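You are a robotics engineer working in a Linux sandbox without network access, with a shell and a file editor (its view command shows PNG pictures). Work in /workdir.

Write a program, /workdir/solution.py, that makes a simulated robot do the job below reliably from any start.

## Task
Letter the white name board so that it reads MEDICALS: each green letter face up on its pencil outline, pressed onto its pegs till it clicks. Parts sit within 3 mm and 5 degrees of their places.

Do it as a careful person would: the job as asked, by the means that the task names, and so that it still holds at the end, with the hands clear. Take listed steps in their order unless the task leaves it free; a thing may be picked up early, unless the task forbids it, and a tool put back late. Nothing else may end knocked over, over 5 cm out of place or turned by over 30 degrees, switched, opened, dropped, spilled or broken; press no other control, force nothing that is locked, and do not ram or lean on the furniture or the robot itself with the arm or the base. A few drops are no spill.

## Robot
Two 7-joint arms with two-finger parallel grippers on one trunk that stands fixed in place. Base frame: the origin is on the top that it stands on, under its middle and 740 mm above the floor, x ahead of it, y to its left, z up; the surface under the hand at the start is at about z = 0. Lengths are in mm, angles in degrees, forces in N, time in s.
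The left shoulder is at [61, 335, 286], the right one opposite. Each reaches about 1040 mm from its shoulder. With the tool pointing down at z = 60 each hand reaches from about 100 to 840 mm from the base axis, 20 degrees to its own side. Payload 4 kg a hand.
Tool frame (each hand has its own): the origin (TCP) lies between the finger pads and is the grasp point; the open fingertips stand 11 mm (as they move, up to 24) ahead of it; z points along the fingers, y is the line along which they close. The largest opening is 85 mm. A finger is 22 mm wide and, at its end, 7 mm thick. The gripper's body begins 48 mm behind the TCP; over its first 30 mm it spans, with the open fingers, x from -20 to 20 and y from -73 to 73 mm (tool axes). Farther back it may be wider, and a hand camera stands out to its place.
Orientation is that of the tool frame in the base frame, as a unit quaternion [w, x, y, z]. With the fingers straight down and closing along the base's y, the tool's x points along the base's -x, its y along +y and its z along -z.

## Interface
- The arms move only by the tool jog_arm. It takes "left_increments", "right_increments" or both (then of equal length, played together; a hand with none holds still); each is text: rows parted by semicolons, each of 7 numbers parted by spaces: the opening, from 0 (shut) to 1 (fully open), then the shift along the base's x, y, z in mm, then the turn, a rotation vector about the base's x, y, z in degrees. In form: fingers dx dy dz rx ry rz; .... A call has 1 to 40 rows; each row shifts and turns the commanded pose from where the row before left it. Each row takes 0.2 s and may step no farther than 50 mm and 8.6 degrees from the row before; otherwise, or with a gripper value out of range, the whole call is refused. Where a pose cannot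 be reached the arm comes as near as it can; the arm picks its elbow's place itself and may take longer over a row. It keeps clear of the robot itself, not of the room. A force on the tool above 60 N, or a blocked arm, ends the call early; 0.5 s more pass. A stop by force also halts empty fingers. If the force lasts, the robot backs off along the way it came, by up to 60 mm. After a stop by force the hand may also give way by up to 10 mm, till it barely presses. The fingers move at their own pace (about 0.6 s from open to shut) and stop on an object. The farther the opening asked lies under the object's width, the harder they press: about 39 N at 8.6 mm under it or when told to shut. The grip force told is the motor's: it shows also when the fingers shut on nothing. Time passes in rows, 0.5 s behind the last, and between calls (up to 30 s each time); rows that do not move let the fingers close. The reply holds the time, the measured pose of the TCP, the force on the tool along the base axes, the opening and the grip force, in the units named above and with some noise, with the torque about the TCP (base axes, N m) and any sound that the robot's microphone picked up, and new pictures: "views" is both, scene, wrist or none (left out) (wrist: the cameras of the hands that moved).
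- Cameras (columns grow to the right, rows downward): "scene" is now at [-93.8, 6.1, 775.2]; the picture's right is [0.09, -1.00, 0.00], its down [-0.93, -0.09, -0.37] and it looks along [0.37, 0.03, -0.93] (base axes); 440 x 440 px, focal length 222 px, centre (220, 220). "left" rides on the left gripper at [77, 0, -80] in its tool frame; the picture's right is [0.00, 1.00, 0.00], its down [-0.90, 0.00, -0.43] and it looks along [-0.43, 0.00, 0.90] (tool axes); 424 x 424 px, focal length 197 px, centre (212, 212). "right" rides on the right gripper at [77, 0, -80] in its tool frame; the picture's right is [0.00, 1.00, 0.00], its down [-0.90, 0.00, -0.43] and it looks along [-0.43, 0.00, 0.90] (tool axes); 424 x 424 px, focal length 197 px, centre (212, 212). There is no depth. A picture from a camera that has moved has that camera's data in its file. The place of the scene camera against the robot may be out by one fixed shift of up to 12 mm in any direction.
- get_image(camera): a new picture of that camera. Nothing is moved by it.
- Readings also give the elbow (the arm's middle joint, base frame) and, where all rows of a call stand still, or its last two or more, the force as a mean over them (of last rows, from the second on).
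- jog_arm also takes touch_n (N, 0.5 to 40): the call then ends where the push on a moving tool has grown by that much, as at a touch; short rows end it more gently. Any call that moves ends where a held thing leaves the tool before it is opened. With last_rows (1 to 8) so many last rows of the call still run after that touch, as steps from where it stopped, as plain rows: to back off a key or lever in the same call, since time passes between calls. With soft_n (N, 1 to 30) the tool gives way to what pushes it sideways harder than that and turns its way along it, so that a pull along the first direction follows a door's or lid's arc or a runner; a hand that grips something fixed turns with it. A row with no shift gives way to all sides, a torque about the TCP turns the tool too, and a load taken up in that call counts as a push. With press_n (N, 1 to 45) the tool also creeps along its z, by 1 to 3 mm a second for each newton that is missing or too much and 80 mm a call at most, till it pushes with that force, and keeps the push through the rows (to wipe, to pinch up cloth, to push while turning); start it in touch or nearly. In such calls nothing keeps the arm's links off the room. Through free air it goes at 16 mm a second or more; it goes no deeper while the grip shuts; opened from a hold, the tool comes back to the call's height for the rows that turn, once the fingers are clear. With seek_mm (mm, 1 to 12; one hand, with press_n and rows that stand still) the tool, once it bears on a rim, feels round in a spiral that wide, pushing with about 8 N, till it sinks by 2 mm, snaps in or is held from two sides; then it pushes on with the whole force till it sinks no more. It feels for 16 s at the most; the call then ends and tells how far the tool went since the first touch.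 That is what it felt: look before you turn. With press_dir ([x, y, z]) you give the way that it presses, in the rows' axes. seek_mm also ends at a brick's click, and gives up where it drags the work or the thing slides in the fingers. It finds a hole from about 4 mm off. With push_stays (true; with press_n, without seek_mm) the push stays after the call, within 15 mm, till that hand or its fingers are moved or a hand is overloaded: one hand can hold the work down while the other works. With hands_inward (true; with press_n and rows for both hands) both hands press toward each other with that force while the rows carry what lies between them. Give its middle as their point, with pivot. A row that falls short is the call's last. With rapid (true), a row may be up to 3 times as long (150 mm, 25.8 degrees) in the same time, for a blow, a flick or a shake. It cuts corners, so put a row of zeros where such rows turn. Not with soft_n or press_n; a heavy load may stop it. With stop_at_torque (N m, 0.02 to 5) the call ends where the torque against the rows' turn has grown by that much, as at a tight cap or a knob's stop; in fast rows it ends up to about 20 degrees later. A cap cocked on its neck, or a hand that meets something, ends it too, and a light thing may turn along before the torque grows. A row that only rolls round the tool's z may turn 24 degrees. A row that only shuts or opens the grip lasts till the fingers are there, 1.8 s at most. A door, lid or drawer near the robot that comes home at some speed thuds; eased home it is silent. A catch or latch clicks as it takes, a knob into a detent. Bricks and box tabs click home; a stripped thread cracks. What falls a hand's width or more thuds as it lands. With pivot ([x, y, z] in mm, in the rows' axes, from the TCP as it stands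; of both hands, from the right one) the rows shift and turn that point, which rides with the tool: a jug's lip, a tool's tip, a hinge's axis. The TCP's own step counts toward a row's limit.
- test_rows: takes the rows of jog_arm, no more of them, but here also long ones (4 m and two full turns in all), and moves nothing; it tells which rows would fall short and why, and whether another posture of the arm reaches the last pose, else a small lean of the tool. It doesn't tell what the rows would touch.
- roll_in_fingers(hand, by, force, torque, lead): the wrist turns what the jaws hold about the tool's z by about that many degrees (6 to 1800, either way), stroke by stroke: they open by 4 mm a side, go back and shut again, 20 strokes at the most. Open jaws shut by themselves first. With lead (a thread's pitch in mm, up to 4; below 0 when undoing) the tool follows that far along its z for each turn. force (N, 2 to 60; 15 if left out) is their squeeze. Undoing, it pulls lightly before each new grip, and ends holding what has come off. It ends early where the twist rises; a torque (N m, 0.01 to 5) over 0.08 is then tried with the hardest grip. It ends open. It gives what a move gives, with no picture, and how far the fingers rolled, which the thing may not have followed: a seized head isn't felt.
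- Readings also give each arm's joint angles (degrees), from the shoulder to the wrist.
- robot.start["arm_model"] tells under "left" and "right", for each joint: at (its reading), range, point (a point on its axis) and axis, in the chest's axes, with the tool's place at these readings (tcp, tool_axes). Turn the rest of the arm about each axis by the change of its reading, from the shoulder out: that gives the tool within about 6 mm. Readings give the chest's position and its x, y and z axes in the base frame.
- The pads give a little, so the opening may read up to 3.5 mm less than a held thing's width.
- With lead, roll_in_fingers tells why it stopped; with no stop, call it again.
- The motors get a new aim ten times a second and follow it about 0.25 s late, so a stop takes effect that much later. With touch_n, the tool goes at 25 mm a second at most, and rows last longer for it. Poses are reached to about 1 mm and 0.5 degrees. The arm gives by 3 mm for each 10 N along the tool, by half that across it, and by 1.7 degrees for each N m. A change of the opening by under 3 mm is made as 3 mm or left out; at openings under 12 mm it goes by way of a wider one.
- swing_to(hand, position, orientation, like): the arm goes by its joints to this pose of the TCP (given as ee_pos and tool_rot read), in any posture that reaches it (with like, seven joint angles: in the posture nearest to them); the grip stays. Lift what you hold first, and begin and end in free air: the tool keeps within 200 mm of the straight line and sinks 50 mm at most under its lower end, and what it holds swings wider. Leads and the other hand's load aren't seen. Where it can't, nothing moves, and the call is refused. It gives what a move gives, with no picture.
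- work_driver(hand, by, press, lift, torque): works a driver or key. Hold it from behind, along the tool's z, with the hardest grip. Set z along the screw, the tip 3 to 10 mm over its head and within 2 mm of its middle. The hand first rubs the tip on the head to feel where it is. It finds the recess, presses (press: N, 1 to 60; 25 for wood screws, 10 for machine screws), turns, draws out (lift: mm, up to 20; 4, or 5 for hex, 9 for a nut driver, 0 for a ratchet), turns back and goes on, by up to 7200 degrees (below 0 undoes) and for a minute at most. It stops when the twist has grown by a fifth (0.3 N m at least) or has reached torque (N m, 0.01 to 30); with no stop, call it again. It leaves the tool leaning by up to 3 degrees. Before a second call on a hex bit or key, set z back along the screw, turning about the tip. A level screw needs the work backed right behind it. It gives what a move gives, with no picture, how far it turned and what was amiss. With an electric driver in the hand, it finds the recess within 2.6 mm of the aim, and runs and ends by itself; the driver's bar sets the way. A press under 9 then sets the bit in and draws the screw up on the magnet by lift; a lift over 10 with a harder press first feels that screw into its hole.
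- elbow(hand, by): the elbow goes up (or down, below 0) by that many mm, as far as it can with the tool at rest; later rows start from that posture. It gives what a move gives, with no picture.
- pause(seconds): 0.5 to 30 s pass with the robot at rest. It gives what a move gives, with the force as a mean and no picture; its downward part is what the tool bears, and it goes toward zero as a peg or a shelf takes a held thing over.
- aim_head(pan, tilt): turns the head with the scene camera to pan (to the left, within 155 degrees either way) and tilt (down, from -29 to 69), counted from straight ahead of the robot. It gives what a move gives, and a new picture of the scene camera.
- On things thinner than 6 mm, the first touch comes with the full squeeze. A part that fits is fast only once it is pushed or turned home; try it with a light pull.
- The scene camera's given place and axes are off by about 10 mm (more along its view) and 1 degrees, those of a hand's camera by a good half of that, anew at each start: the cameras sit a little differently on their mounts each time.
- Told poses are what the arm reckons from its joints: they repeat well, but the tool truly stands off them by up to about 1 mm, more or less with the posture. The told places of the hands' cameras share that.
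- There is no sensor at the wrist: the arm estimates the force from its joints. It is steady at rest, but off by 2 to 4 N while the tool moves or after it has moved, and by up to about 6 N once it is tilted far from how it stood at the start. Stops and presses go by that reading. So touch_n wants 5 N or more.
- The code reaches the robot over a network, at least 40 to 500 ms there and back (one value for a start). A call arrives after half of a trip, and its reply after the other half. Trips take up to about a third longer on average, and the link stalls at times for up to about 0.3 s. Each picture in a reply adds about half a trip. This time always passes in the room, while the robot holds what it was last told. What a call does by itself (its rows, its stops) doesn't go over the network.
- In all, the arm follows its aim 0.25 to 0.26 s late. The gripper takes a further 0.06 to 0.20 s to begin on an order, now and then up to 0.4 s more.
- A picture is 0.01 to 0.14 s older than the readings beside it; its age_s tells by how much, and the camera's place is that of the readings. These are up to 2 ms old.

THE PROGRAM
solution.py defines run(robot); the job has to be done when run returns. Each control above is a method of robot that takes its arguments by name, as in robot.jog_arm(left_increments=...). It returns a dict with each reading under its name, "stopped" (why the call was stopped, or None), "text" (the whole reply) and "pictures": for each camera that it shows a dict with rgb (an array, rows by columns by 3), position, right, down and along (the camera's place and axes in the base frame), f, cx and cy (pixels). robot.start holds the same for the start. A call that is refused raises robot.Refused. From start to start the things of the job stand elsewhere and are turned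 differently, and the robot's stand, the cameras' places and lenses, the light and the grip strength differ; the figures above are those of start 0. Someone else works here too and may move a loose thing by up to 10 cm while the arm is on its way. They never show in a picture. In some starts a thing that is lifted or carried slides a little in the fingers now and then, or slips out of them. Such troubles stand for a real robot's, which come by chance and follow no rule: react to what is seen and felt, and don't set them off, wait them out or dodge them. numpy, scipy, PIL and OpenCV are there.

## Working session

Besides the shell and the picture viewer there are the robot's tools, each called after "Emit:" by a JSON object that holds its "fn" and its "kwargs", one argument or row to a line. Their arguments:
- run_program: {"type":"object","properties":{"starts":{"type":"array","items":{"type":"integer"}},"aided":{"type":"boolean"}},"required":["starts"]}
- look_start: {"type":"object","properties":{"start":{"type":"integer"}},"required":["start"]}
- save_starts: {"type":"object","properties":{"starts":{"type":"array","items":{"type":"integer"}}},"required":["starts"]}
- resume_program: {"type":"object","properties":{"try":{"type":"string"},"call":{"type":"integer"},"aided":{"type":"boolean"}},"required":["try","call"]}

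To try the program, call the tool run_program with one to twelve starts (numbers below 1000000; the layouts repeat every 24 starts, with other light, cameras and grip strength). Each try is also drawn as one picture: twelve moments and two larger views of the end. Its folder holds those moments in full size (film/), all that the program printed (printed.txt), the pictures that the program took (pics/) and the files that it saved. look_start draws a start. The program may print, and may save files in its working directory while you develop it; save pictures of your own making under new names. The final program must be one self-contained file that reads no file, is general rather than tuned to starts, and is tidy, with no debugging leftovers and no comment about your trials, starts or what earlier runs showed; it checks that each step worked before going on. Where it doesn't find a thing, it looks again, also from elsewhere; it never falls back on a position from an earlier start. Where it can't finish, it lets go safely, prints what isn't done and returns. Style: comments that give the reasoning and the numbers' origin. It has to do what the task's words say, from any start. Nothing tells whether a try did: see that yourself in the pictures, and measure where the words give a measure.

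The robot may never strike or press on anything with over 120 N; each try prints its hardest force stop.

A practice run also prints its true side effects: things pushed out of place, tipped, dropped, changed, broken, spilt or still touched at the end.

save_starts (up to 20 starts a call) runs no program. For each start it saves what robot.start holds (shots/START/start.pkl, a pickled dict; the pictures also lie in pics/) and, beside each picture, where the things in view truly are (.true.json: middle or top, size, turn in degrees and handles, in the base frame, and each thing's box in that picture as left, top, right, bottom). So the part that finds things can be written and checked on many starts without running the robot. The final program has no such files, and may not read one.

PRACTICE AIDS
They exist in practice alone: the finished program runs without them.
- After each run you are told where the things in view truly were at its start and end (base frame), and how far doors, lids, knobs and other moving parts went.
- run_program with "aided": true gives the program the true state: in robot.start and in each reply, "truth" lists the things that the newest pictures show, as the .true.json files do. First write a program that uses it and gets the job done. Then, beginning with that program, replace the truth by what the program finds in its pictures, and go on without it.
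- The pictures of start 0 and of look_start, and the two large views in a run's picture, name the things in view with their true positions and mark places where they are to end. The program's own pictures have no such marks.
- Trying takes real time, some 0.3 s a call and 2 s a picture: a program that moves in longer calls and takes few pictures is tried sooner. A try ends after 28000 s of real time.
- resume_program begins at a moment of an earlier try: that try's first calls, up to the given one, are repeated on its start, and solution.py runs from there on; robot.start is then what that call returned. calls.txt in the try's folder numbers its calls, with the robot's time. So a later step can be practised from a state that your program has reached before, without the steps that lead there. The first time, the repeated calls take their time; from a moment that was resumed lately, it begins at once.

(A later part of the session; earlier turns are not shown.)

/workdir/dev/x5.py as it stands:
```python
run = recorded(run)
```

View /workdir/dev/v.png

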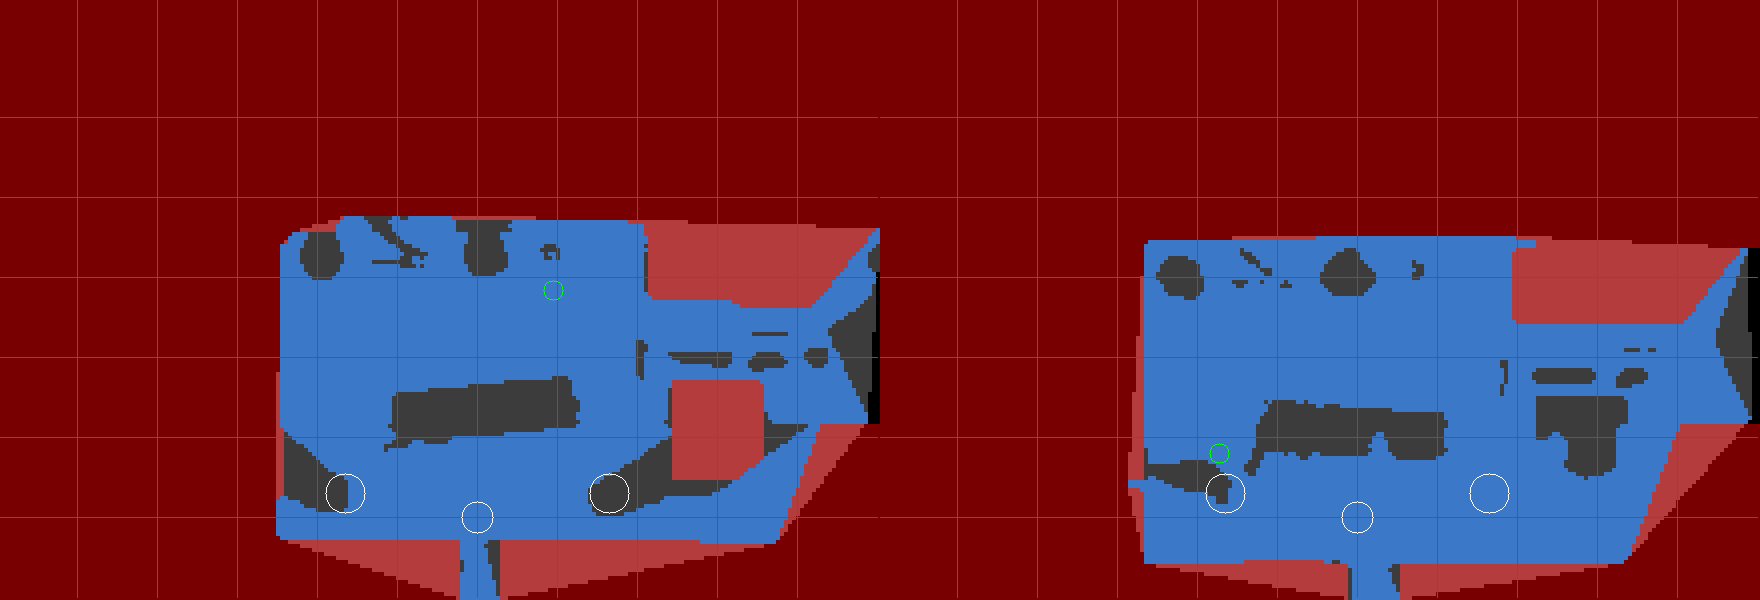

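View /workdir/runs/012_start27/film.png

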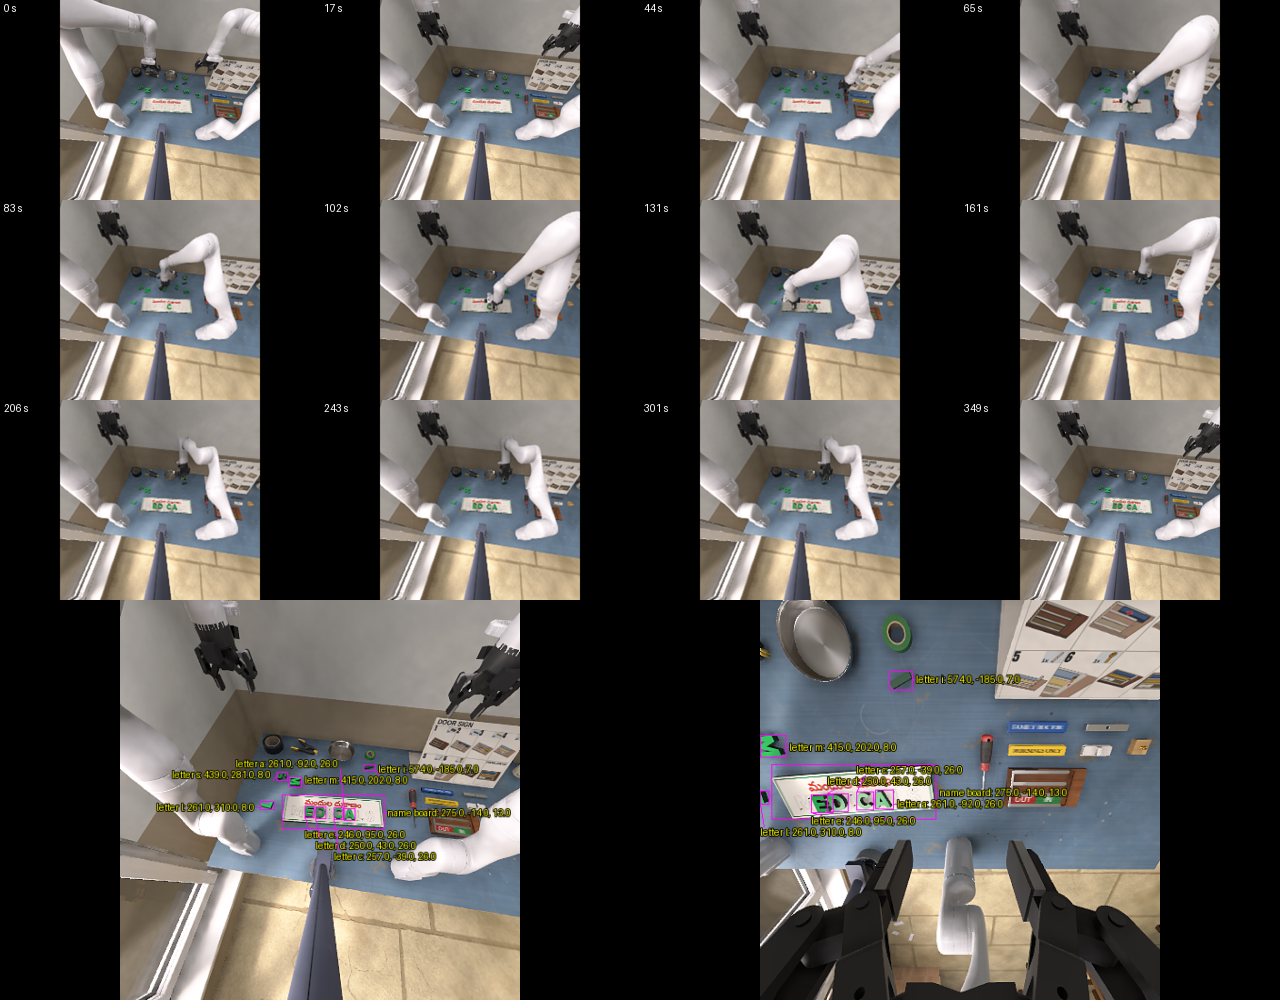

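```bash
cd /workdir && wc -l dev/src/*.py dev/debug.py dev/x5.py && cat dev/src/a_geometry.py dev/src/b_vision.py
```

```text
  165 dev/src/a_geometry.py
  149 dev/src/b_vision.py
  382 dev/src/c_find.py
  223 dev/src/d_arm.py
   62 dev/src/e_grips.py
  534 dev/src/f_job.py
   44 dev/debug.py
    1 dev/x5.py
 1560 total
"""Letter the name board MEDICALS.

The scene camera finds the board and whatever is green. Each hand calibrates its own camera on the
board, then reads the letters by their shape. A letter is gripped by its edges, measured in the
fingers against the board's markings in one and the same picture, lowered onto its pegs and pressed
till it clicks. A letter that lies on its side, or that no hand can take straight to its place, is
first set down on a free spot of the table.

Lengths are in mm, angles in degrees, forces in N. A pose is a 4 x 4 matrix.
"""
import copy
import itertools
from collections import Counter, namedtuple

import cv2
import numpy as np
from numpy.linalg import inv, norm
from scipy.optimize import least_squares
from scipy.spatial.transform import Rotation


# ---------------------------------------------------------------- poses

def shift(x=0.0, y=0.0, z=0.0):
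    pose = np.eye(4)
    pose[:3, 3] = x, y, z
    return pose


def turn(axis, angle):
    i, j = {"x": (1, 2), "y": (2, 0), "z": (0, 1)}[axis]
    c, s = np.cos(np.radians(angle)), np.sin(np.radians(angle))
    pose = np.eye(4)
    pose[i, i], pose[i, j], pose[j, i], pose[j, j] = c, -s, s, c
    return pose


def nudge(six):
    """The pose of a shift and a rotation vector."""
    pose = shift(*six[:3])
    pose[:3, :3] = Rotation.from_rotvec(six[3:], degrees=True).as_matrix()
    return pose


def step_between(start, end):
    """Shift and rotation vector, in base axes, that lead from one pose to another."""
    spin = Rotation.from_matrix(end[:3, :3] @ start[:3, :3].T).as_rotvec(degrees=True)
    return np.r_[end[:3, 3] - start[:3, 3], spin]


def carry(pose, points):
    return np.asarray(points, float) @ pose[:3, :3].T + pose[:3, 3]


def bearing(vector):
    return np.degrees(np.arctan2(vector[1], vector[0]))


def lean(pose):
    """Angle of a pose's z axis from the vertical."""
    return np.degrees(np.arccos(np.clip(pose[2, 2], -1, 1)))


def wrap(angle):
    return (angle + 180) % 360 - 180


def at_height(points, z):
    points = np.asarray(points, float)
    return np.concatenate([points, np.full_like(points[..., :1], z)], -1)


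def grid(xs, ys, z):
    """Points of a level plane, as a picture whose rows go with y and whose columns go with x."""
    return at_height(np.stack(np.meshgrid(xs, ys), -1), z)


def pointing(heading, tilt):
    """Tool axes, fingers down, with the hand camera toward heading; tilt raises the camera's side."""
    return turn("z", heading) @ turn("x", 180) @ turn("y", tilt)


# ---------------------------------------------------------------- the board and its letters
# The shapes are measured off the board, in rectified close-ups of its pencil outlines. A letter's
# frame has its origin in the middle of its back, x along the writing and z toward its face; the
# board's frame has the same axes, in the middle of its top.

WORD = "MEDICALS"
THICK = 16.0                 # of a letter
BOARD_TOP = 18.0             # above the table
BOARD_HALF = (235.0, 70.0)
BAND_HALF = (228.0, 63.0)    # middle line of the green border
PEG_HIGH = 7.0
PENCIL_INSET = 0.27          # the pencil line runs this far inside a letter's edge
PLACE_X = dict(zip(WORD, (-169, -111, -58, -16.5, 23.5, 77, 129, 175)))
PLACE_Y = -20.0
BAR_WIDE = 12.5              # the I
LYING = shift(-THICK / 2, 0, BAR_WIDE / 2) @ turn("y", 90)   # the I on its side, facing along x


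def mirrored(half, factor):
    return half + [(x * factor[0], y * factor[1]) for x, y in reversed(half)]


S_HALF = [(17.27, 18.6), (12.9, 22.95), (6.6, 25.9), (-0.5, 26.95), (-7.8, 25.65), (-14.1, 22.1),
          (-18.25, 17.05), (-19.85, 10.95), (-18.4, 3.9), (-14, -0.8), (-7.85, -3.7), (0.1, -5.95),
          (5.6, -7.6), (8.2, -9.2), (8.1, -12.15), (4.65, -14.7), (-0.45, -15.6), (-4.7, -14.6),
          (-8.2, -12.26)]

# Outer rings run anticlockwise and holes clockwise, so the letter is always on the left.
OUTLINES = {
    "M": [mirrored([(0, -18.5), (4.15, -18.5), (14.3, 8.9), (14.4, -26.7), (25.6, -26.7),
                    (25.6, 26.7), (11.2, 26.7), (0, -3.15)], (-1, 1))],
    "E": [mirrored([(-18.7, -26.7), (18.7, -26.7), (18.7, -15.5), (-7.55, -15.5), (-7.55, -5),
                    (14.7, -5)], (1, -1))],
    "D": [mirrored([(-21.65, -26.7), (-1.4, -26.7), (3.5, -25.9), (9.1, -23.7), (14.4, -19.3),
                    (18.35, -13.7), (20.7, -7.6), (21.85, 0)], (1, -1)),
          mirrored([(-10.45, 15.5), (-2.5, 15.5), (2.35, 14.55), (6.6, 11.3), (9.35, 6.6),
                    (10.7, 0)], (1, -1))],
    "I": [mirrored([(6, -26.7), (6, 26.7)], (-1, 1))],
    "C": [mirrored([(-10.2, 0), (-8.95, 6.3), (-6.25, 11.2), (-2, 14.5), (3.2, 15.6), (8.05, 13.9),
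                    (12.2, 10.05), (20.85, 16.6), (17, 21.3), (10.95, 25.05), (4.6, 26.8),
                    (-2.1, 26.35), (-8.4, 23.8), (-13.35, 19.9), (-17.5, 14.7), (-20.2, 7.7),
                    (-21.35, 0)], (1, -1))],
    "A": [mirrored([(8.9, -16.65), (12.35, -26.7), (24.45, -26.7), (6.75, 26.7)], (-1, 1)),
          [(5.6, -6.87), (-5.6, -6.87), (0, 10.2)]],
    "L": [[(-17.5, -26.7), (17.5, -26.7), (17.5, -15.5), (-6.4, -15.5), (-6.4, 26.7),
           (-17.5, 26.7)]],
    "S": [S_HALF + [(-x, -y) for x, y in S_HALF]],
}

# Points on a line or an edge that a picture can show, each with its normal. Layer names the colour
# measure; width is that of a dark line, or 0 for an edge whose colour lies behind the normal.
Marks = namedtuple("Marks", "points normals layer width")


def marks_along(rings, spacing, z, layer, width=0.0, outset=0.0):
    points, normals = [], []
    for ring in rings:
        for a, b in zip(np.array(ring, float), np.roll(ring, -1, axis=0)):
            length = norm(b - a)
            if length < 2:
                continue
            along = (b - a) / length
            normal = np.array([along[1], -along[0]])
            # Blur rounds the corners, so the points keep 1.2 mm away from them.
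            count = max(1, round((length - 2.4) / spacing))
            for s in 1.2 + (length - 2.4) * (np.arange(count) + 0.5) / count:
                points.append(a + s * along + outset * normal)
                normals.append(normal)
    return Marks(at_height(points, z), at_height(normals, 0), layer, width)


def place_of(name):
    return shift(PLACE_X[name], PLACE_Y)


FACES = {name: marks_along(OUTLINES[name], 1.5, THICK, "green", outset=PENCIL_INSET)
         for name in WORD}
PENCIL = {name: marks_along([np.add(ring, (PLACE_X[name], PLACE_Y)) for ring in OUTLINES[name]],
                            3.0, 0, "light", 0.5) for name in WORD}
CORNERS = [(-1, -1), (1, -1), (1, 1), (-1, 1)]
BAND = marks_along([np.multiply(BAND_HALF, CORNERS)], 4.0, 0, "light", 3.0)
RIM = marks_along([np.multiply(BOARD_HALF, CORNERS)], 3.0, 0, None).points


# ---------------------------------------------------------------- measuring in pictures

class View:
    """A picture with its camera. The mount corrects the camera's told pose."""

    def __init__(self, picture, mount=np.eye(4)):
        r, g, b = cv2.split(picture["rgb"].astype(np.float32))
        # Red is the channel in which the green border and the blue table are darkest.
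        self.layers = {"light": r, "green": g - (r + b) / 2, "red": r - (g + b) / 2,
                       "blue": (b - r) / (b + r + 10), "grey": (r + g + b) / 3,
                       "luma": 0.3 * r + 0.59 * g + 0.11 * b}
        axes = np.stack([picture["right"], picture["down"], picture["along"]], 1)
        self.told = shift(*picture["position"])
        self.told[:3, :3] = Rotation.from_matrix(axes).as_matrix()
        self.mount = mount
        self.focal = picture["f"]
        self.centre = np.array([picture["cx"], picture["cy"]]) - 0.5

    @property
    def camera(self):
        return self.told @ self.mount

    def pixels(self, points):
        seen = carry(inv(self.camera), points)
        return seen[..., :2] / np.maximum(seen[..., 2:], 1.0) * self.focal + self.centre

    def sample(self, layer, points):
        """A layer's values at a 2D array of points; NaN outside the picture."""
        where = self.pixels(points).astype(np.float32)
        return cv2.remap(self.layers[layer], where[..., 0], where[..., 1], cv2.INTER_LINEAR,
                         borderValue=np.nan)

    def clear(self, points):
        """Which points a hand camera shows above its fingers, or between them when they are open."""
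        across, down = np.moveaxis(self.pixels(points) - self.centre, -1, 0) / self.focal
        between = (np.abs(across) < 0.22) & (down < 0.6)
        return (np.abs(across) < 1.05) & (down > -1.05) & ((down < 0.09) | between)

    def covered(self, letters, heights):
        """The pixels that these letters, given with their poses, take up at these heights in them."""
        mask = np.zeros(self.layers["green"].shape, np.uint8)
        for (name, pose), z in itertools.product(letters.items(), heights):
            rings = [self.pixels(carry(pose, at_height(ring, z))) for ring in OUTLINES[name]]
            if np.abs(rings[0]).max() < 2000:
                cv2.fillPoly(mask, [np.round(ring * 8).astype(np.int32) for ring in rings], 1, shift=3)
        return cv2.dilate(mask, np.ones((3, 3))).astype(np.float32)

    def onto(self, points, z):
        """Where the lines of sight through points meet the level z."""
        eye = self.camera[:3, 3]
        return eye + (points - eye) * (z - eye[2]) / (points[..., 2:] - eye[2])


# Where marks were found: the marks' own points, the pixels, and the normals in the picture.
# Shown is the sum of the squared x parts of the normals of all marks that weren't hidden.
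Trace = namedtuple("Trace", "points normals pixels across shown")


def trace(view, pose, marks, reach):
    """Look for each mark along its normal, up to reach mm from where the pose puts it."""
    here = view.pixels(carry(pose, marks.points))
    tangents = np.cross(marks.normals, (0, 0, 1))
    along = view.pixels(carry(pose, marks.points + tangents)) - here
    across = along[:, ::-1] * (1, -1) / (norm(along, axis=1, keepdims=True) + 1e-9)
    pixel = max(norm(carry(inv(view.camera) @ pose, marks.points), axis=1).min(), 100) / view.focal
    pitch = pixel / 4
    # The profile is compared half a line's width plus the blur to either side of each spot.
    side = round((marks.width / 2 + (2.0 if marks.width else 1.0) * pixel) / pitch)
    count = round(reach / pitch) + side
    offsets = np.arange(-count - side, count + side + 1) * pitch
    spots = carry(pose, marks.points[:, None] + marks.normals[:, None] * offsets[:, None])
    profile = view.sample(marks.layer, spots)
    before, middle, after = profile[:, :-2 * side], profile[:, side:-side], profile[:, 2 * side:]
    offsets = offsets[side:-side]
    if marks.width:
        # A line is darker than both of its sides, which are alike; that rules out plain edges.
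        white = np.maximum(before, after) + 30
        response = ((before + after) / 2 - middle) / white
        merit = response - np.abs(before - after) / white
        least = 0.15 if marks.width > 1 else 0.025
    else:
        response = merit = before - after
        least = 5.0 if marks.layer == "green" else 15.0
    response, merit = np.nan_to_num(response), np.nan_to_num(merit)
    merit = merit * (np.abs(offsets) <= reach) * (1 - 0.4 * (offsets / reach) ** 2)
    best, rows = merit.argmax(1), np.arange(len(merit))
    near = np.abs(np.arange(len(offsets)) - best[:, None]) <= 1.5 * side
    weight = np.clip(response - 0.4 * response[rows, best, None], 0, None) * near
    offset = weight @ offsets / (weight.sum(1) + 1e-9)
    if marks.layer == "green":
        # The cameras blur colour twice as much as brightness, so a step in brightness that lies
        # within a pixel tells better where the edge is. Light mixes before the gamma of 2.2.
        bright = np.nan_to_num(view.sample("luma", spots)) ** 2.2
        step = np.abs(bright[:, side + 2:2 - side] - bright[:, side - 2:-2 - side])
        step *= np.abs(offsets - offset[:, None]) < 1.5 * pixel
        top = step.max(1)
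        weight = np.clip(step - 0.5 * top[:, None], 0, None)
        clear = top > 0.3 * bright[rows, best + side]
        offset = np.where(clear, weight @ offsets / (weight.sum(1) + 1e-9), offset)
    # Fingers and letters are far darker in red than the board, even in the hand's shadow.
    shown = np.isfinite(profile).all(1)
    if marks.layer != "green":
        shown &= view.sample("light", carry(pose, marks.points)[None])[0] > 30
        shown &= np.nan_to_num(view.sample("light", spots)).max(1) > 70
    found = shown & (merit[rows, best] > least)
    pixels = view.pixels(carry(pose, marks.points + marks.normals * offset[:, None]))
    return Trace(marks.points[found], marks.normals[found], pixels[found], across[found],
                 (marks.normals[shown, 0] ** 2).sum())


def misses(view, pose, traces, swell=0.0):
    """Distances in pixels between the marks, moved outward by swell, and where they were found."""
    return np.concatenate([
        ((view.pixels(carry(pose, t.points + swell * t.normals)) - t.pixels) * t.across).sum(1)
        for t in traces])


def solve(errors, spread, first):
    """Parameters that make pixel errors small, given how far from 0 each is expected to be.

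    Neighbouring marks err alike, so each counts as good to half a pixel only. The Cauchy loss
    lets stray marks go, and also an expectation that the picture clearly contradicts.
    """
    spread = np.array(spread, float)
    result = least_squares(lambda x: np.r_[errors(x * spread) / 0.5, x], first / spread,
                           loss="cauchy", max_nfev=25)
    return result.x * spread


Fit = namedtuple("Fit", "pose share share_x firm_x")


def fit(view, pose, all_marks, spread, reaches):
    """Refine a pose on a picture, in rounds of ever shorter reach.

    Spread gives the expected error of the pose in its own axes, and that of the edges' swell (blur
    and exposure move all edges of a thing outward or inward alike). Returns the pose, and for the
    marks the share that lie right and the share and amount of those that fix the pose along x.
    """
    found, x = pose, np.zeros(7)
    for reach in reaches:
        traces = [trace(view, found, marks, reach) for marks in all_marks]
        x = solve(lambda x: misses(view, pose @ nudge(x[:6]), traces, x[6]), spread, x)
        found = pose @ nudge(x[:6])
    right = np.abs(misses(view, found, traces, x[6])) < 0.8
    firm = (np.concatenate([t.normals for t in traces])[right, 0] ** 2).sum()
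    return Fit(found, right.sum() / sum(len(marks.points) for marks in all_marks),
               firm / (sum(t.shown for t in traces) + 1), firm)
```

```bash
cd /workdir && cat dev/src/c_find.py
```

```text
# ---------------------------------------------------------------- finding the board

def table_seen(view, points):
    """Where the blue table shows. Its blueness is 0.04 to 0.19; white things stay below 0."""
    return (view.sample("blue", points) > 0.03) & (view.sample("grey", points) > 45)


def guess_board(view, middle, span):
    """The board's pose to about 5 mm, within span of middle, or None.

    A model of a white board with red writing along its top, ringed by table, is tried at all
    places and headings. Whatever is dark or out of the picture counts neither for nor against.
    """
    cell, half = 5.0, 55
    steps = np.arange(-span - half * cell, span + half * cell + 1, cell)
    points = grid(middle[0] + steps, middle[1] + steps, BOARD_TOP)
    table = table_seen(view, points)
    light = view.sample("light", points)
    white = ((light > 110) & ~table).astype(np.float32) - table
    red = np.nan_to_num(np.clip(view.sample("red", points) / (light + 20) * 3 - 0.3, 0, 1))
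    local = grid(*[np.arange(-half, half + 1) * cell] * 2, 0)
    best = (0.0, None)
    for heading in range(0, 360, 3):
        x, y, _ = np.moveaxis(carry(turn("z", -heading), local), -1, 0)
        out = np.maximum(np.abs(x) - BOARD_HALF[0], np.abs(y) - BOARD_HALF[1])
        inside, ring = out < 0, (out > 0) & (out < 30)
        writing = (np.abs(x) < 137) & (y > 15) & (y < 48)
        shape = inside / inside.sum() - ring / ring.sum()
        paint = writing / writing.sum() - 2 * (inside & ~writing) / inside.sum()
        score = (cv2.matchTemplate(white, shape.astype(np.float32), cv2.TM_CCORR) / 2
                 + cv2.matchTemplate(red, paint.astype(np.float32), cv2.TM_CCORR))
        _, top, _, (column, row) = cv2.minMaxLoc(score)
        if top > best[0]:
            best = (top, shift(*points[row + half, column + half]) @ turn("z", heading))
    return best[1] if best[0] > 0.6 else None


def fit_board(view, pose, marks, rough):
    """The board as this picture shows it, or None if its markings aren't near the given pose."""
    starts = [pose]
    if rough:
        # Only the border is far enough from other lines for a wide search. With its ends out of
        # the picture it says nothing about the place along the board, so several are tried.
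        pose = fit(view, pose, [BAND], (8, 8, 6, 1, 1, 2, 0.01), (14, 8, 4)).pose
        starts = [pose @ shift(x) for x in range(-21, 22, 7)]
    best = max((fit(view, start, marks, (3, 3, 2, 0.4, 0.4, 1, 0.1), (5, 3, 2)) for start in starts),
               key=lambda found: found.firm_x)
    return best.pose if best.share_x > 0.55 and best.firm_x > 20 else None


def calibrate(views, poses, marks):
    """The camera's mount and the board's pose from views of it, each with its own fitted pose.

    The board lies level at a known height. Seen from several headings and places, only the true
    mount makes it stand still. Also returns the largest disagreement in mm that is left.
    """
    traces = [[trace(view, pose, m, 2) for m in marks] for view, pose in zip(views, poses)]
    start = level(poses[0], BOARD_TOP)

    def errors(x):
        for view in views:
            view.mount = nudge(x[:6])
        board = start @ nudge((x[6], x[7], 0, 0, 0, x[8]))
        return [misses(view, board, t) for view, t in zip(views, traces)]

    spread = np.array((10, 10, 10, 2, 2, 2, 20, 20, 3), float)
    x = least_squares(lambda x: np.r_[np.concatenate(errors(x * spread)), x], np.zeros(9),
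                      loss="soft_l1").x * spread
    x = solve(lambda x: np.concatenate(errors(x)), spread, x)
    worst = max(np.percentile(np.abs(e), 80) for e in errors(x))
    return nudge(x[:6]), start @ nudge((x[6], x[7], 0, 0, 0, x[8])), worst


def level(pose, z):
    return shift(*pose[:2, 3], z) @ turn("z", bearing(pose[:, 0]))


def learn_writing(views, poses):
    """Marks on the edges of the board's red writing, which no letter ever covers."""
    cell = 0.5
    points = grid(np.arange(-200, 200, cell), np.arange(10, 56, cell), 0)
    total = weights = 1e-9
    for view, pose in zip(views, poses):
        spots = carry(pose, points)
        light = view.sample("light", spots)
        # Near views count most; fingers in the way are dark.
        weight = (light > 70) * (200 / norm(spots - view.camera[:3, 3], axis=-1)) ** 6
        total = total + weight * np.nan_to_num(view.sample("red", spots))
        weights = weights + weight
    red = cv2.GaussianBlur(total / weights, (0, 0), 1.0)
    edge = (np.percentile(red, 97) + np.percentile(red, 30)) / 2
    down, right = np.gradient(red, cell)
    slope = np.hypot(right, down) + 1e-9
    away = (red - edge) / slope
    rows, columns = np.nonzero((np.abs(away) < cell / 2) & (slope > 0.3 * edge))
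    rows, columns = rows[::5], columns[::5]
    normals = at_height(-np.stack([right, down], -1) / slope[..., None], 0)[rows, columns]
    return Marks(points[rows, columns] + normals * away[rows, columns, None], normals, "red", 0.0)


# ---------------------------------------------------------------- finding the letters

CELL = 2.0   # of the rectified pictures in which letters are read
KEYS = [(name, heading) for name in WORD for heading in range(0, 360, 6)]


def stencil(name, heading):
    """A letter's face on 40 x 40 cells, with zero mean and unit length, for correlation."""
    fine = np.zeros((320, 320), np.uint8)
    rings = [carry(turn("z", heading), at_height(ring, 0))[:, :2] for ring in OUTLINES[name]]
    cv2.fillPoly(fine, [np.round(ring * 8 / CELL + 159.5).astype(np.int32) for ring in rings], 255)
    face = cv2.resize(fine, (40, 40), interpolation=cv2.INTER_AREA).ravel().astype(np.float32)
    return (face - face.mean()) / norm(face - face.mean())


STENCILS = np.array([stencil(*key) for key in KEYS])


def green_patches(view, points, cell, board):
    """The middles of the green patches of about a letter's size among a grid of points."""
    green = np.nan_to_num(view.sample("green", points))
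    mask = (green > 6) & (green > 0.16 * view.sample("grey", points))
    # Yellow passes that test, and so do the board's own sides.
    mask &= view.sample("red", points) < 0
    mask &= (off_board(board, view.onto(points, 0)) > 3) | (off_board(board, points) < -10)
    # 5 mm drops the board's border (3 mm) and keeps the letters' strokes (11 mm).
    size = int(5 / cell) + 1
    mask = cv2.morphologyEx(mask.astype(np.uint8), cv2.MORPH_OPEN, np.ones((size, size)))
    count, labels, stats, _ = cv2.connectedComponentsWithStats(mask)
    return [points[labels == k].mean(0) for k in range(1, count)
            if 250 < stats[k, cv2.CC_STAT_AREA] * cell ** 2 < 9000]


def off_board(board, points):
    """How far points lie outside the board's outline; below 0 inside."""
    return (np.abs(carry(inv(board), points)[..., :2]) - BOARD_HALF).max(-1)


def match_letters(view, plane, names):
    """For each name its likeness and best pose, its back on a plane near that plane's origin."""
    steps = (np.arange(60) - 29.5) * CELL
    green = np.nan_to_num(view.sample("green", carry(plane, grid(steps, steps, THICK))))
    # Faces are more than twice as green as the letters' sides.
    face = np.clip(green / max(np.percentile(green[15:45, 15:45], 93), 10), 0.3, 0.7)
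    windows = np.lib.stride_tricks.sliding_window_view(face, (40, 40)).reshape(-1, 1600)
    windows = windows - windows.mean(1, keepdims=True)
    likeness = windows @ STENCILS.T / (norm(windows, axis=1, keepdims=True) + 1e-3)
    matches = []
    for name in names:
        own = likeness * [key[0] == name for key in KEYS]
        window, k = np.unravel_index(own.argmax(), own.shape)
        row, column = divmod(window, 21)
        pose = shift((column - 10) * CELL, (row - 10) * CELL) @ turn("z", KEYS[k][1])
        matches.append((own.max(), name, plane @ pose))
    return sorted(matches, key=lambda match: -match[0])


FLAT = (3, 3, 0.7, 0.3, 0.3, 4, 0.2)   # expected errors of a letter that lies on the table
ASKEW = (3, 3, 4, 6, 6, 4, 0.2)        # and of one that may lean on something


def fit_lying(view, name, pose):
    """A loose letter's exact pose, or None if its outline isn't near the given one."""
    base = BOARD_TOP if pose[2, 3] > BOARD_TOP / 2 else 0.0
    flat = fit(view, pose, [FACES[name]], FLAT, (5, 3, 2, 2))
    if flat.share < 0.85:
        askew = fit(view, pose, [FACES[name]], ASKEW, (5, 3, 2, 2))
        if askew.share > max(flat.share + 0.1, 0.75):
            return askew.pose
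    if flat.share < 0.7:
        return None
    if flat.pose[2, 3] > base + 3.5 or lean(flat.pose) > 5:
        return flat.pose
    # It lies flat, so its height is known better than the picture tells it.
    face = view.onto(carry(flat.pose, (0, 0, THICK)), base + THICK)
    return shift(*face[:2], base) @ turn("z", bearing(flat.pose[:, 0]))


def find_bar(view, plane):
    """The rough frame of a bar like the I at a plane's origin, or None.

    The frame stands under the top's far edge, with x across the bar and toward the camera.
    """
    steps = np.arange(-50.0, 51)
    points = carry(plane, grid(steps, steps, 14))
    green = cv2.GaussianBlur(np.nan_to_num(view.sample("green", points)), (0, 0), 1.0)
    grey = np.nanmedian(view.sample("grey", points[15:-15, 15:-15]))
    floor = max(min(0.55 * np.median(green[47:54, 47:54]), 0.4 * grey), 4)
    labels = cv2.connectedComponents((green > floor).astype(np.uint8))[1]
    if not labels[50, 50]:
        return None
    cells = np.argwhere(labels == labels[50, 50])[:, ::-1].astype(np.float32) - 50
    middle, size, angle = cv2.minAreaRect(cells)
    width, length = sorted(size)
    if not (48 < length < 72 and 10 < width < 38 and len(cells) > 0.78 * width * length):
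        return None
    bar = plane @ shift(*middle) @ turn("z", angle if size[0] < size[1] else angle + 90)
    if carry(inv(bar), view.camera[:3, 3])[0] < 0:
        bar = bar @ turn("z", 180)
    eye = carry(inv(bar), view.camera[:3, 3] - (0, 0, 14))
    slant = np.abs(eye[:2]) / eye[2]
    if width > 22 + THICK * slant[0] or length > 60 + THICK * slant[1]:
        return None
    # The edges far from the camera are those of the top; the near ones may belong to the sides.
    return bar @ shift(-width / 2, np.sign(eye[1]) * (27.5 - length / 2))


def bar_section(view, bar):
    """The width of the bar's top, which is the I's face or one of its sides, and where it begins."""
    starts = np.arange(-8, 8, 0.25)

    def step(layer, x, z):
        before, after = (view.sample(layer, carry(bar, grid(starts + x + side, np.arange(-20, 21), z)))
                         for side in (-0.7, 0.7))
        return np.nan_to_num(after - before).mean(0)

    def edge(x, z, greener):
        """The logarithm lets a faint edge between top and side count beside the strong outer ones."""
        green = step("green", x, z)
        green = np.clip(greener * green, 0, None) if greener else np.abs(green)
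        return np.log(np.abs(step("luma", x, z)) + 2 * green + 3)

    options = []
    for wide, high in ((BAR_WIDE, THICK), (THICK, BAR_WIDE)):
        score = edge(0, high, 1) + edge(wide, high, 0) + edge(wide, 0, -1)
        options.append((score.max(), wide, starts[score.argmax()]))
    log("section", round(options[0][0] - options[1][0], 2))
    return max(options)[1:]


def hole_depth(view, back):
    """How much darker than the rest the two peg holes are, if this pose is that of the I."""
    strip = view.sample("luma", carry(back, grid(np.arange(-3.5, 3.6, 0.5), np.arange(-23, 23.1, 0.5), 0)))
    dark = np.nan_to_num(1 - strip / (np.median(strip, 0) + 1))
    dark = cv2.blur(dark, (5, 5))
    # The holes are 36 mm apart, which is 72 rows.
    return np.minimum(dark[:-72], dark[72:])[4:-4, 3:-3].max()


def read_bar(view, plane, former):
    """The pose of the I, on whichever side it lies, if the patch at the plane's origin is a bar.

    Where the picture can't tell to which side the face of a lying I looks, a former pose decides.
    """
    bar = find_bar(view, plane)
    if bar is None:
        return None
    wide, start = bar_section(view, bar)
    middle = bar @ shift(start + wide / 2)
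    if wide == BAR_WIDE:
        face_down = middle @ shift(z=THICK) @ turn("y", 180)
        log("top holes", round(hole_depth(view, face_down), 2))
        return face_down if hole_depth(view, face_down) > 0.25 else fit_lying(view, "I", middle)
    toward, away = middle @ LYING, middle @ turn("z", 180) @ LYING
    eye = carry(inv(middle), view.camera[:3, 3])
    log("side holes", round(hole_depth(view, away), 2), round((eye[0] - 8) / eye[2], 2), round(norm(eye)))
    if hole_depth(view, away) > 0.25:
        return away
    # The near side has to be some 6 pixels high for its holes to show for certain.
    certain = BAR_WIDE * (eye[0] - THICK / 2) / (eye @ eye) * view.focal > 6
    return toward if certain or former is None or former[:3, 2] @ bar[:3, 0] > 0 else away


def read_patch(view, plane, former):
    """The name and pose of the letter that lies on a plane at its origin, or twice None."""
    pose = read_bar(view, plane, former)
    if pose is not None:
        return "I", pose
    for likeness, name, pose in match_letters(view, plane, WORD.replace("I", ""))[:2]:
        if likeness > 0.55:
            pose = fit_lying(view, name, pose)
            if pose is not None:
                return name, pose
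    return None, None


def read_letters(view, board, seated, known):
    """The poses of the loose letters that a hand camera's picture shows well."""
    # The seated letters are blanked, or a letter that has fallen against them would merge with them.
    view = copy.copy(view)
    blank = view.covered(seated, np.linspace(0, THICK, 9))
    view.layers = {**view.layers, "green": view.layers["green"] * (1 - blank)}
    eye = view.camera[:3, 3]
    steps = np.arange(-330, 331, CELL)
    ahead = view.onto(eye + view.camera[:3, 2], THICK)
    points = grid(ahead[0] + steps, ahead[1] + steps, THICK)
    found = {}
    for middle in green_patches(view, points, CELL, board):
        # Beyond 450 mm a stroke is under 5 pixels wide; at a flat angle the sides hide the gaps.
        if norm(middle - eye) > min(450, 2 * (eye[2] - THICK)):
            continue
        # A letter that has slipped from the fingers may lie on the board, askew on its pegs.
        raised = view.onto(middle, BOARD_TOP + THICK)
        planes = [shift(*middle[:2], 0)] if off_board(board, middle) > 0 else []
        if off_board(board, raised) < 15:
            planes.append(shift(*raised[:2], BOARD_TOP))
        for plane in planes:
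            name, pose = read_patch(view, plane, known.get("I"))
            # A part of a letter can pass for another letter, so all around it has to show.
            if name and view.clear(carry(pose, FACES[name].points * (1.2, 1.1, 1))).all():
                found[name] = pose
                break
    return {name: pose for name, pose in found.items() if name not in seated}


def face_apart(one, other):
    """The distance between the middles of a letter's face in two poses."""
    return norm(carry(one, (0, 0, THICK)) - carry(other, (0, 0, THICK)))


def lies_at(view, name, place):
    """Whether a picture shows a letter within 2 mm and 3 degrees of its place on the board."""
    # One picture tells little about depth and lean, so they are taken to be right unless it objects.
    found = fit(view, place, [FACES[name]], (0.5, 0.5, 0.3, 0.1, 0.1, 0.7, 0.2), (3, 2))
    log("lies", name, round(found.share, 2), step_between(place, found.pose))
    return (found.share > 0.7 and face_apart(place, found.pose) < 2
            and norm(step_between(place, found.pose)[3:]) < 3)


def find_hold(view, name, tool, hold, seated):
    """The tool's pose in the frame of the letter that it holds, or None if that has slid far."""
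    letter = tool @ inv(hold)
    points, normals = FACES[name][:2]
    x, y, _ = np.abs(carry(inv(hold), points)).T
    # The pads give, and hide 0.7 mm of the edges that they touch.
    pinched = (x < 12) & (y > y[x < 12].max(initial=0) - 0.8)
    points = points - 0.7 * normals * pinched[:, None]
    # An edge doesn't show against the face of another letter.
    view.layers["behind"] = view.covered(seated, [THICK])
    shows = view.sample("behind", carry(letter, points + 1.5 * normals)[None])[0] == 0
    # In this frame the pads let the letter slide along x and z, and turn about y.
    frame = shift(*hold[:2, 3]) @ turn("z", bearing(hold[:, 1]) + 90)
    marks = Marks(carry(inv(frame), points[shows]), normals[shows] @ frame[:3, :3], "green", 0.0)
    if shows.sum() < 20:
        return None
    found = fit(view, letter @ frame, [marks], (2, 1, 1.5, 0.7, 2, 1.5, 0.3), (5, 3, 2, 2))
    log("hand", name, "%.2f %.2f %.2f" % (found.share, found.share_x, shows.mean()), step_between(np.eye(4), inv(letter @ frame) @ found.pose))
    return frame @ inv(found.pose) @ tool if found.share > 0.6 and found.share_x > 0.75 else None


# ---------------------------------------------------------------- the room

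class Room:
    """A map of where any picture has shown bare table, and of the distances to everything else."""

    CELL = 10.0
    POINTS = grid(np.arange(-200, 1300, CELL), np.arange(-1000, 1200, CELL), 0)

    def __init__(self):
        self.seen = np.zeros(self.POINTS.shape[:2], np.uint8)
        self.maps = {}

    def note(self, view, board, on_hand):
        eye = view.camera[:3, 3]
        trusted = norm(self.POINTS - eye, axis=-1) < 2.3 * eye[2]
        if on_hand:
            # The fingers, in the lower half of the picture, have a blue sheen.
            trusted &= view.pixels(self.POINTS)[..., 1] < view.centre[1]
        self.seen |= cv2.medianBlur((table_seen(view, self.POINTS) & trusted).astype(np.uint8), 3)
        # Only the largest piece is the table; a window may be blue as well.
        _, labels, stats, _ = cv2.connectedComponentsWithStats(self.seen, connectivity=4)
        if len(stats) < 2:
            return
        bare = (labels == 1 + stats[1:, cv2.CC_STAT_AREA].argmax()).astype(np.uint8)
        table = cv2.fillConvexPoly(0 * bare, cv2.convexHull(cv2.findNonZero(bare)), 1)
        # The small things on the table are under 50 mm high. What is over 170 mm across both ways,
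        # other than the board, may be a wall or stand tall.
        taken = 1 - bare
        if board is not None:
            taken[off_board(board, self.POINTS) < 25] = 0
        tall = cv2.morphologyEx(taken, cv2.MORPH_OPEN, np.ones((17, 17)))
        for name, free in (("low", bare), ("tall", 1 - tall), ("edge", table)):
            self.maps[name] = self.CELL * (cv2.distanceTransform(free, cv2.DIST_L2, 5)
                                           - cv2.distanceTransform(1 - free, cv2.DIST_L2, 5))

    def gap(self, name, points):
        """Distance to the nearest "low" thing, "tall" thing or table "edge"; below 0 beyond it."""
        where = np.round((np.asarray(points)[..., :2] - self.POINTS[0, 0, :2]) / self.CELL)
        where = np.clip(where.astype(int), 0, np.subtract(self.seen.shape[::-1], 1))
        return self.maps[name][where[..., 1], where[..., 0]]
```

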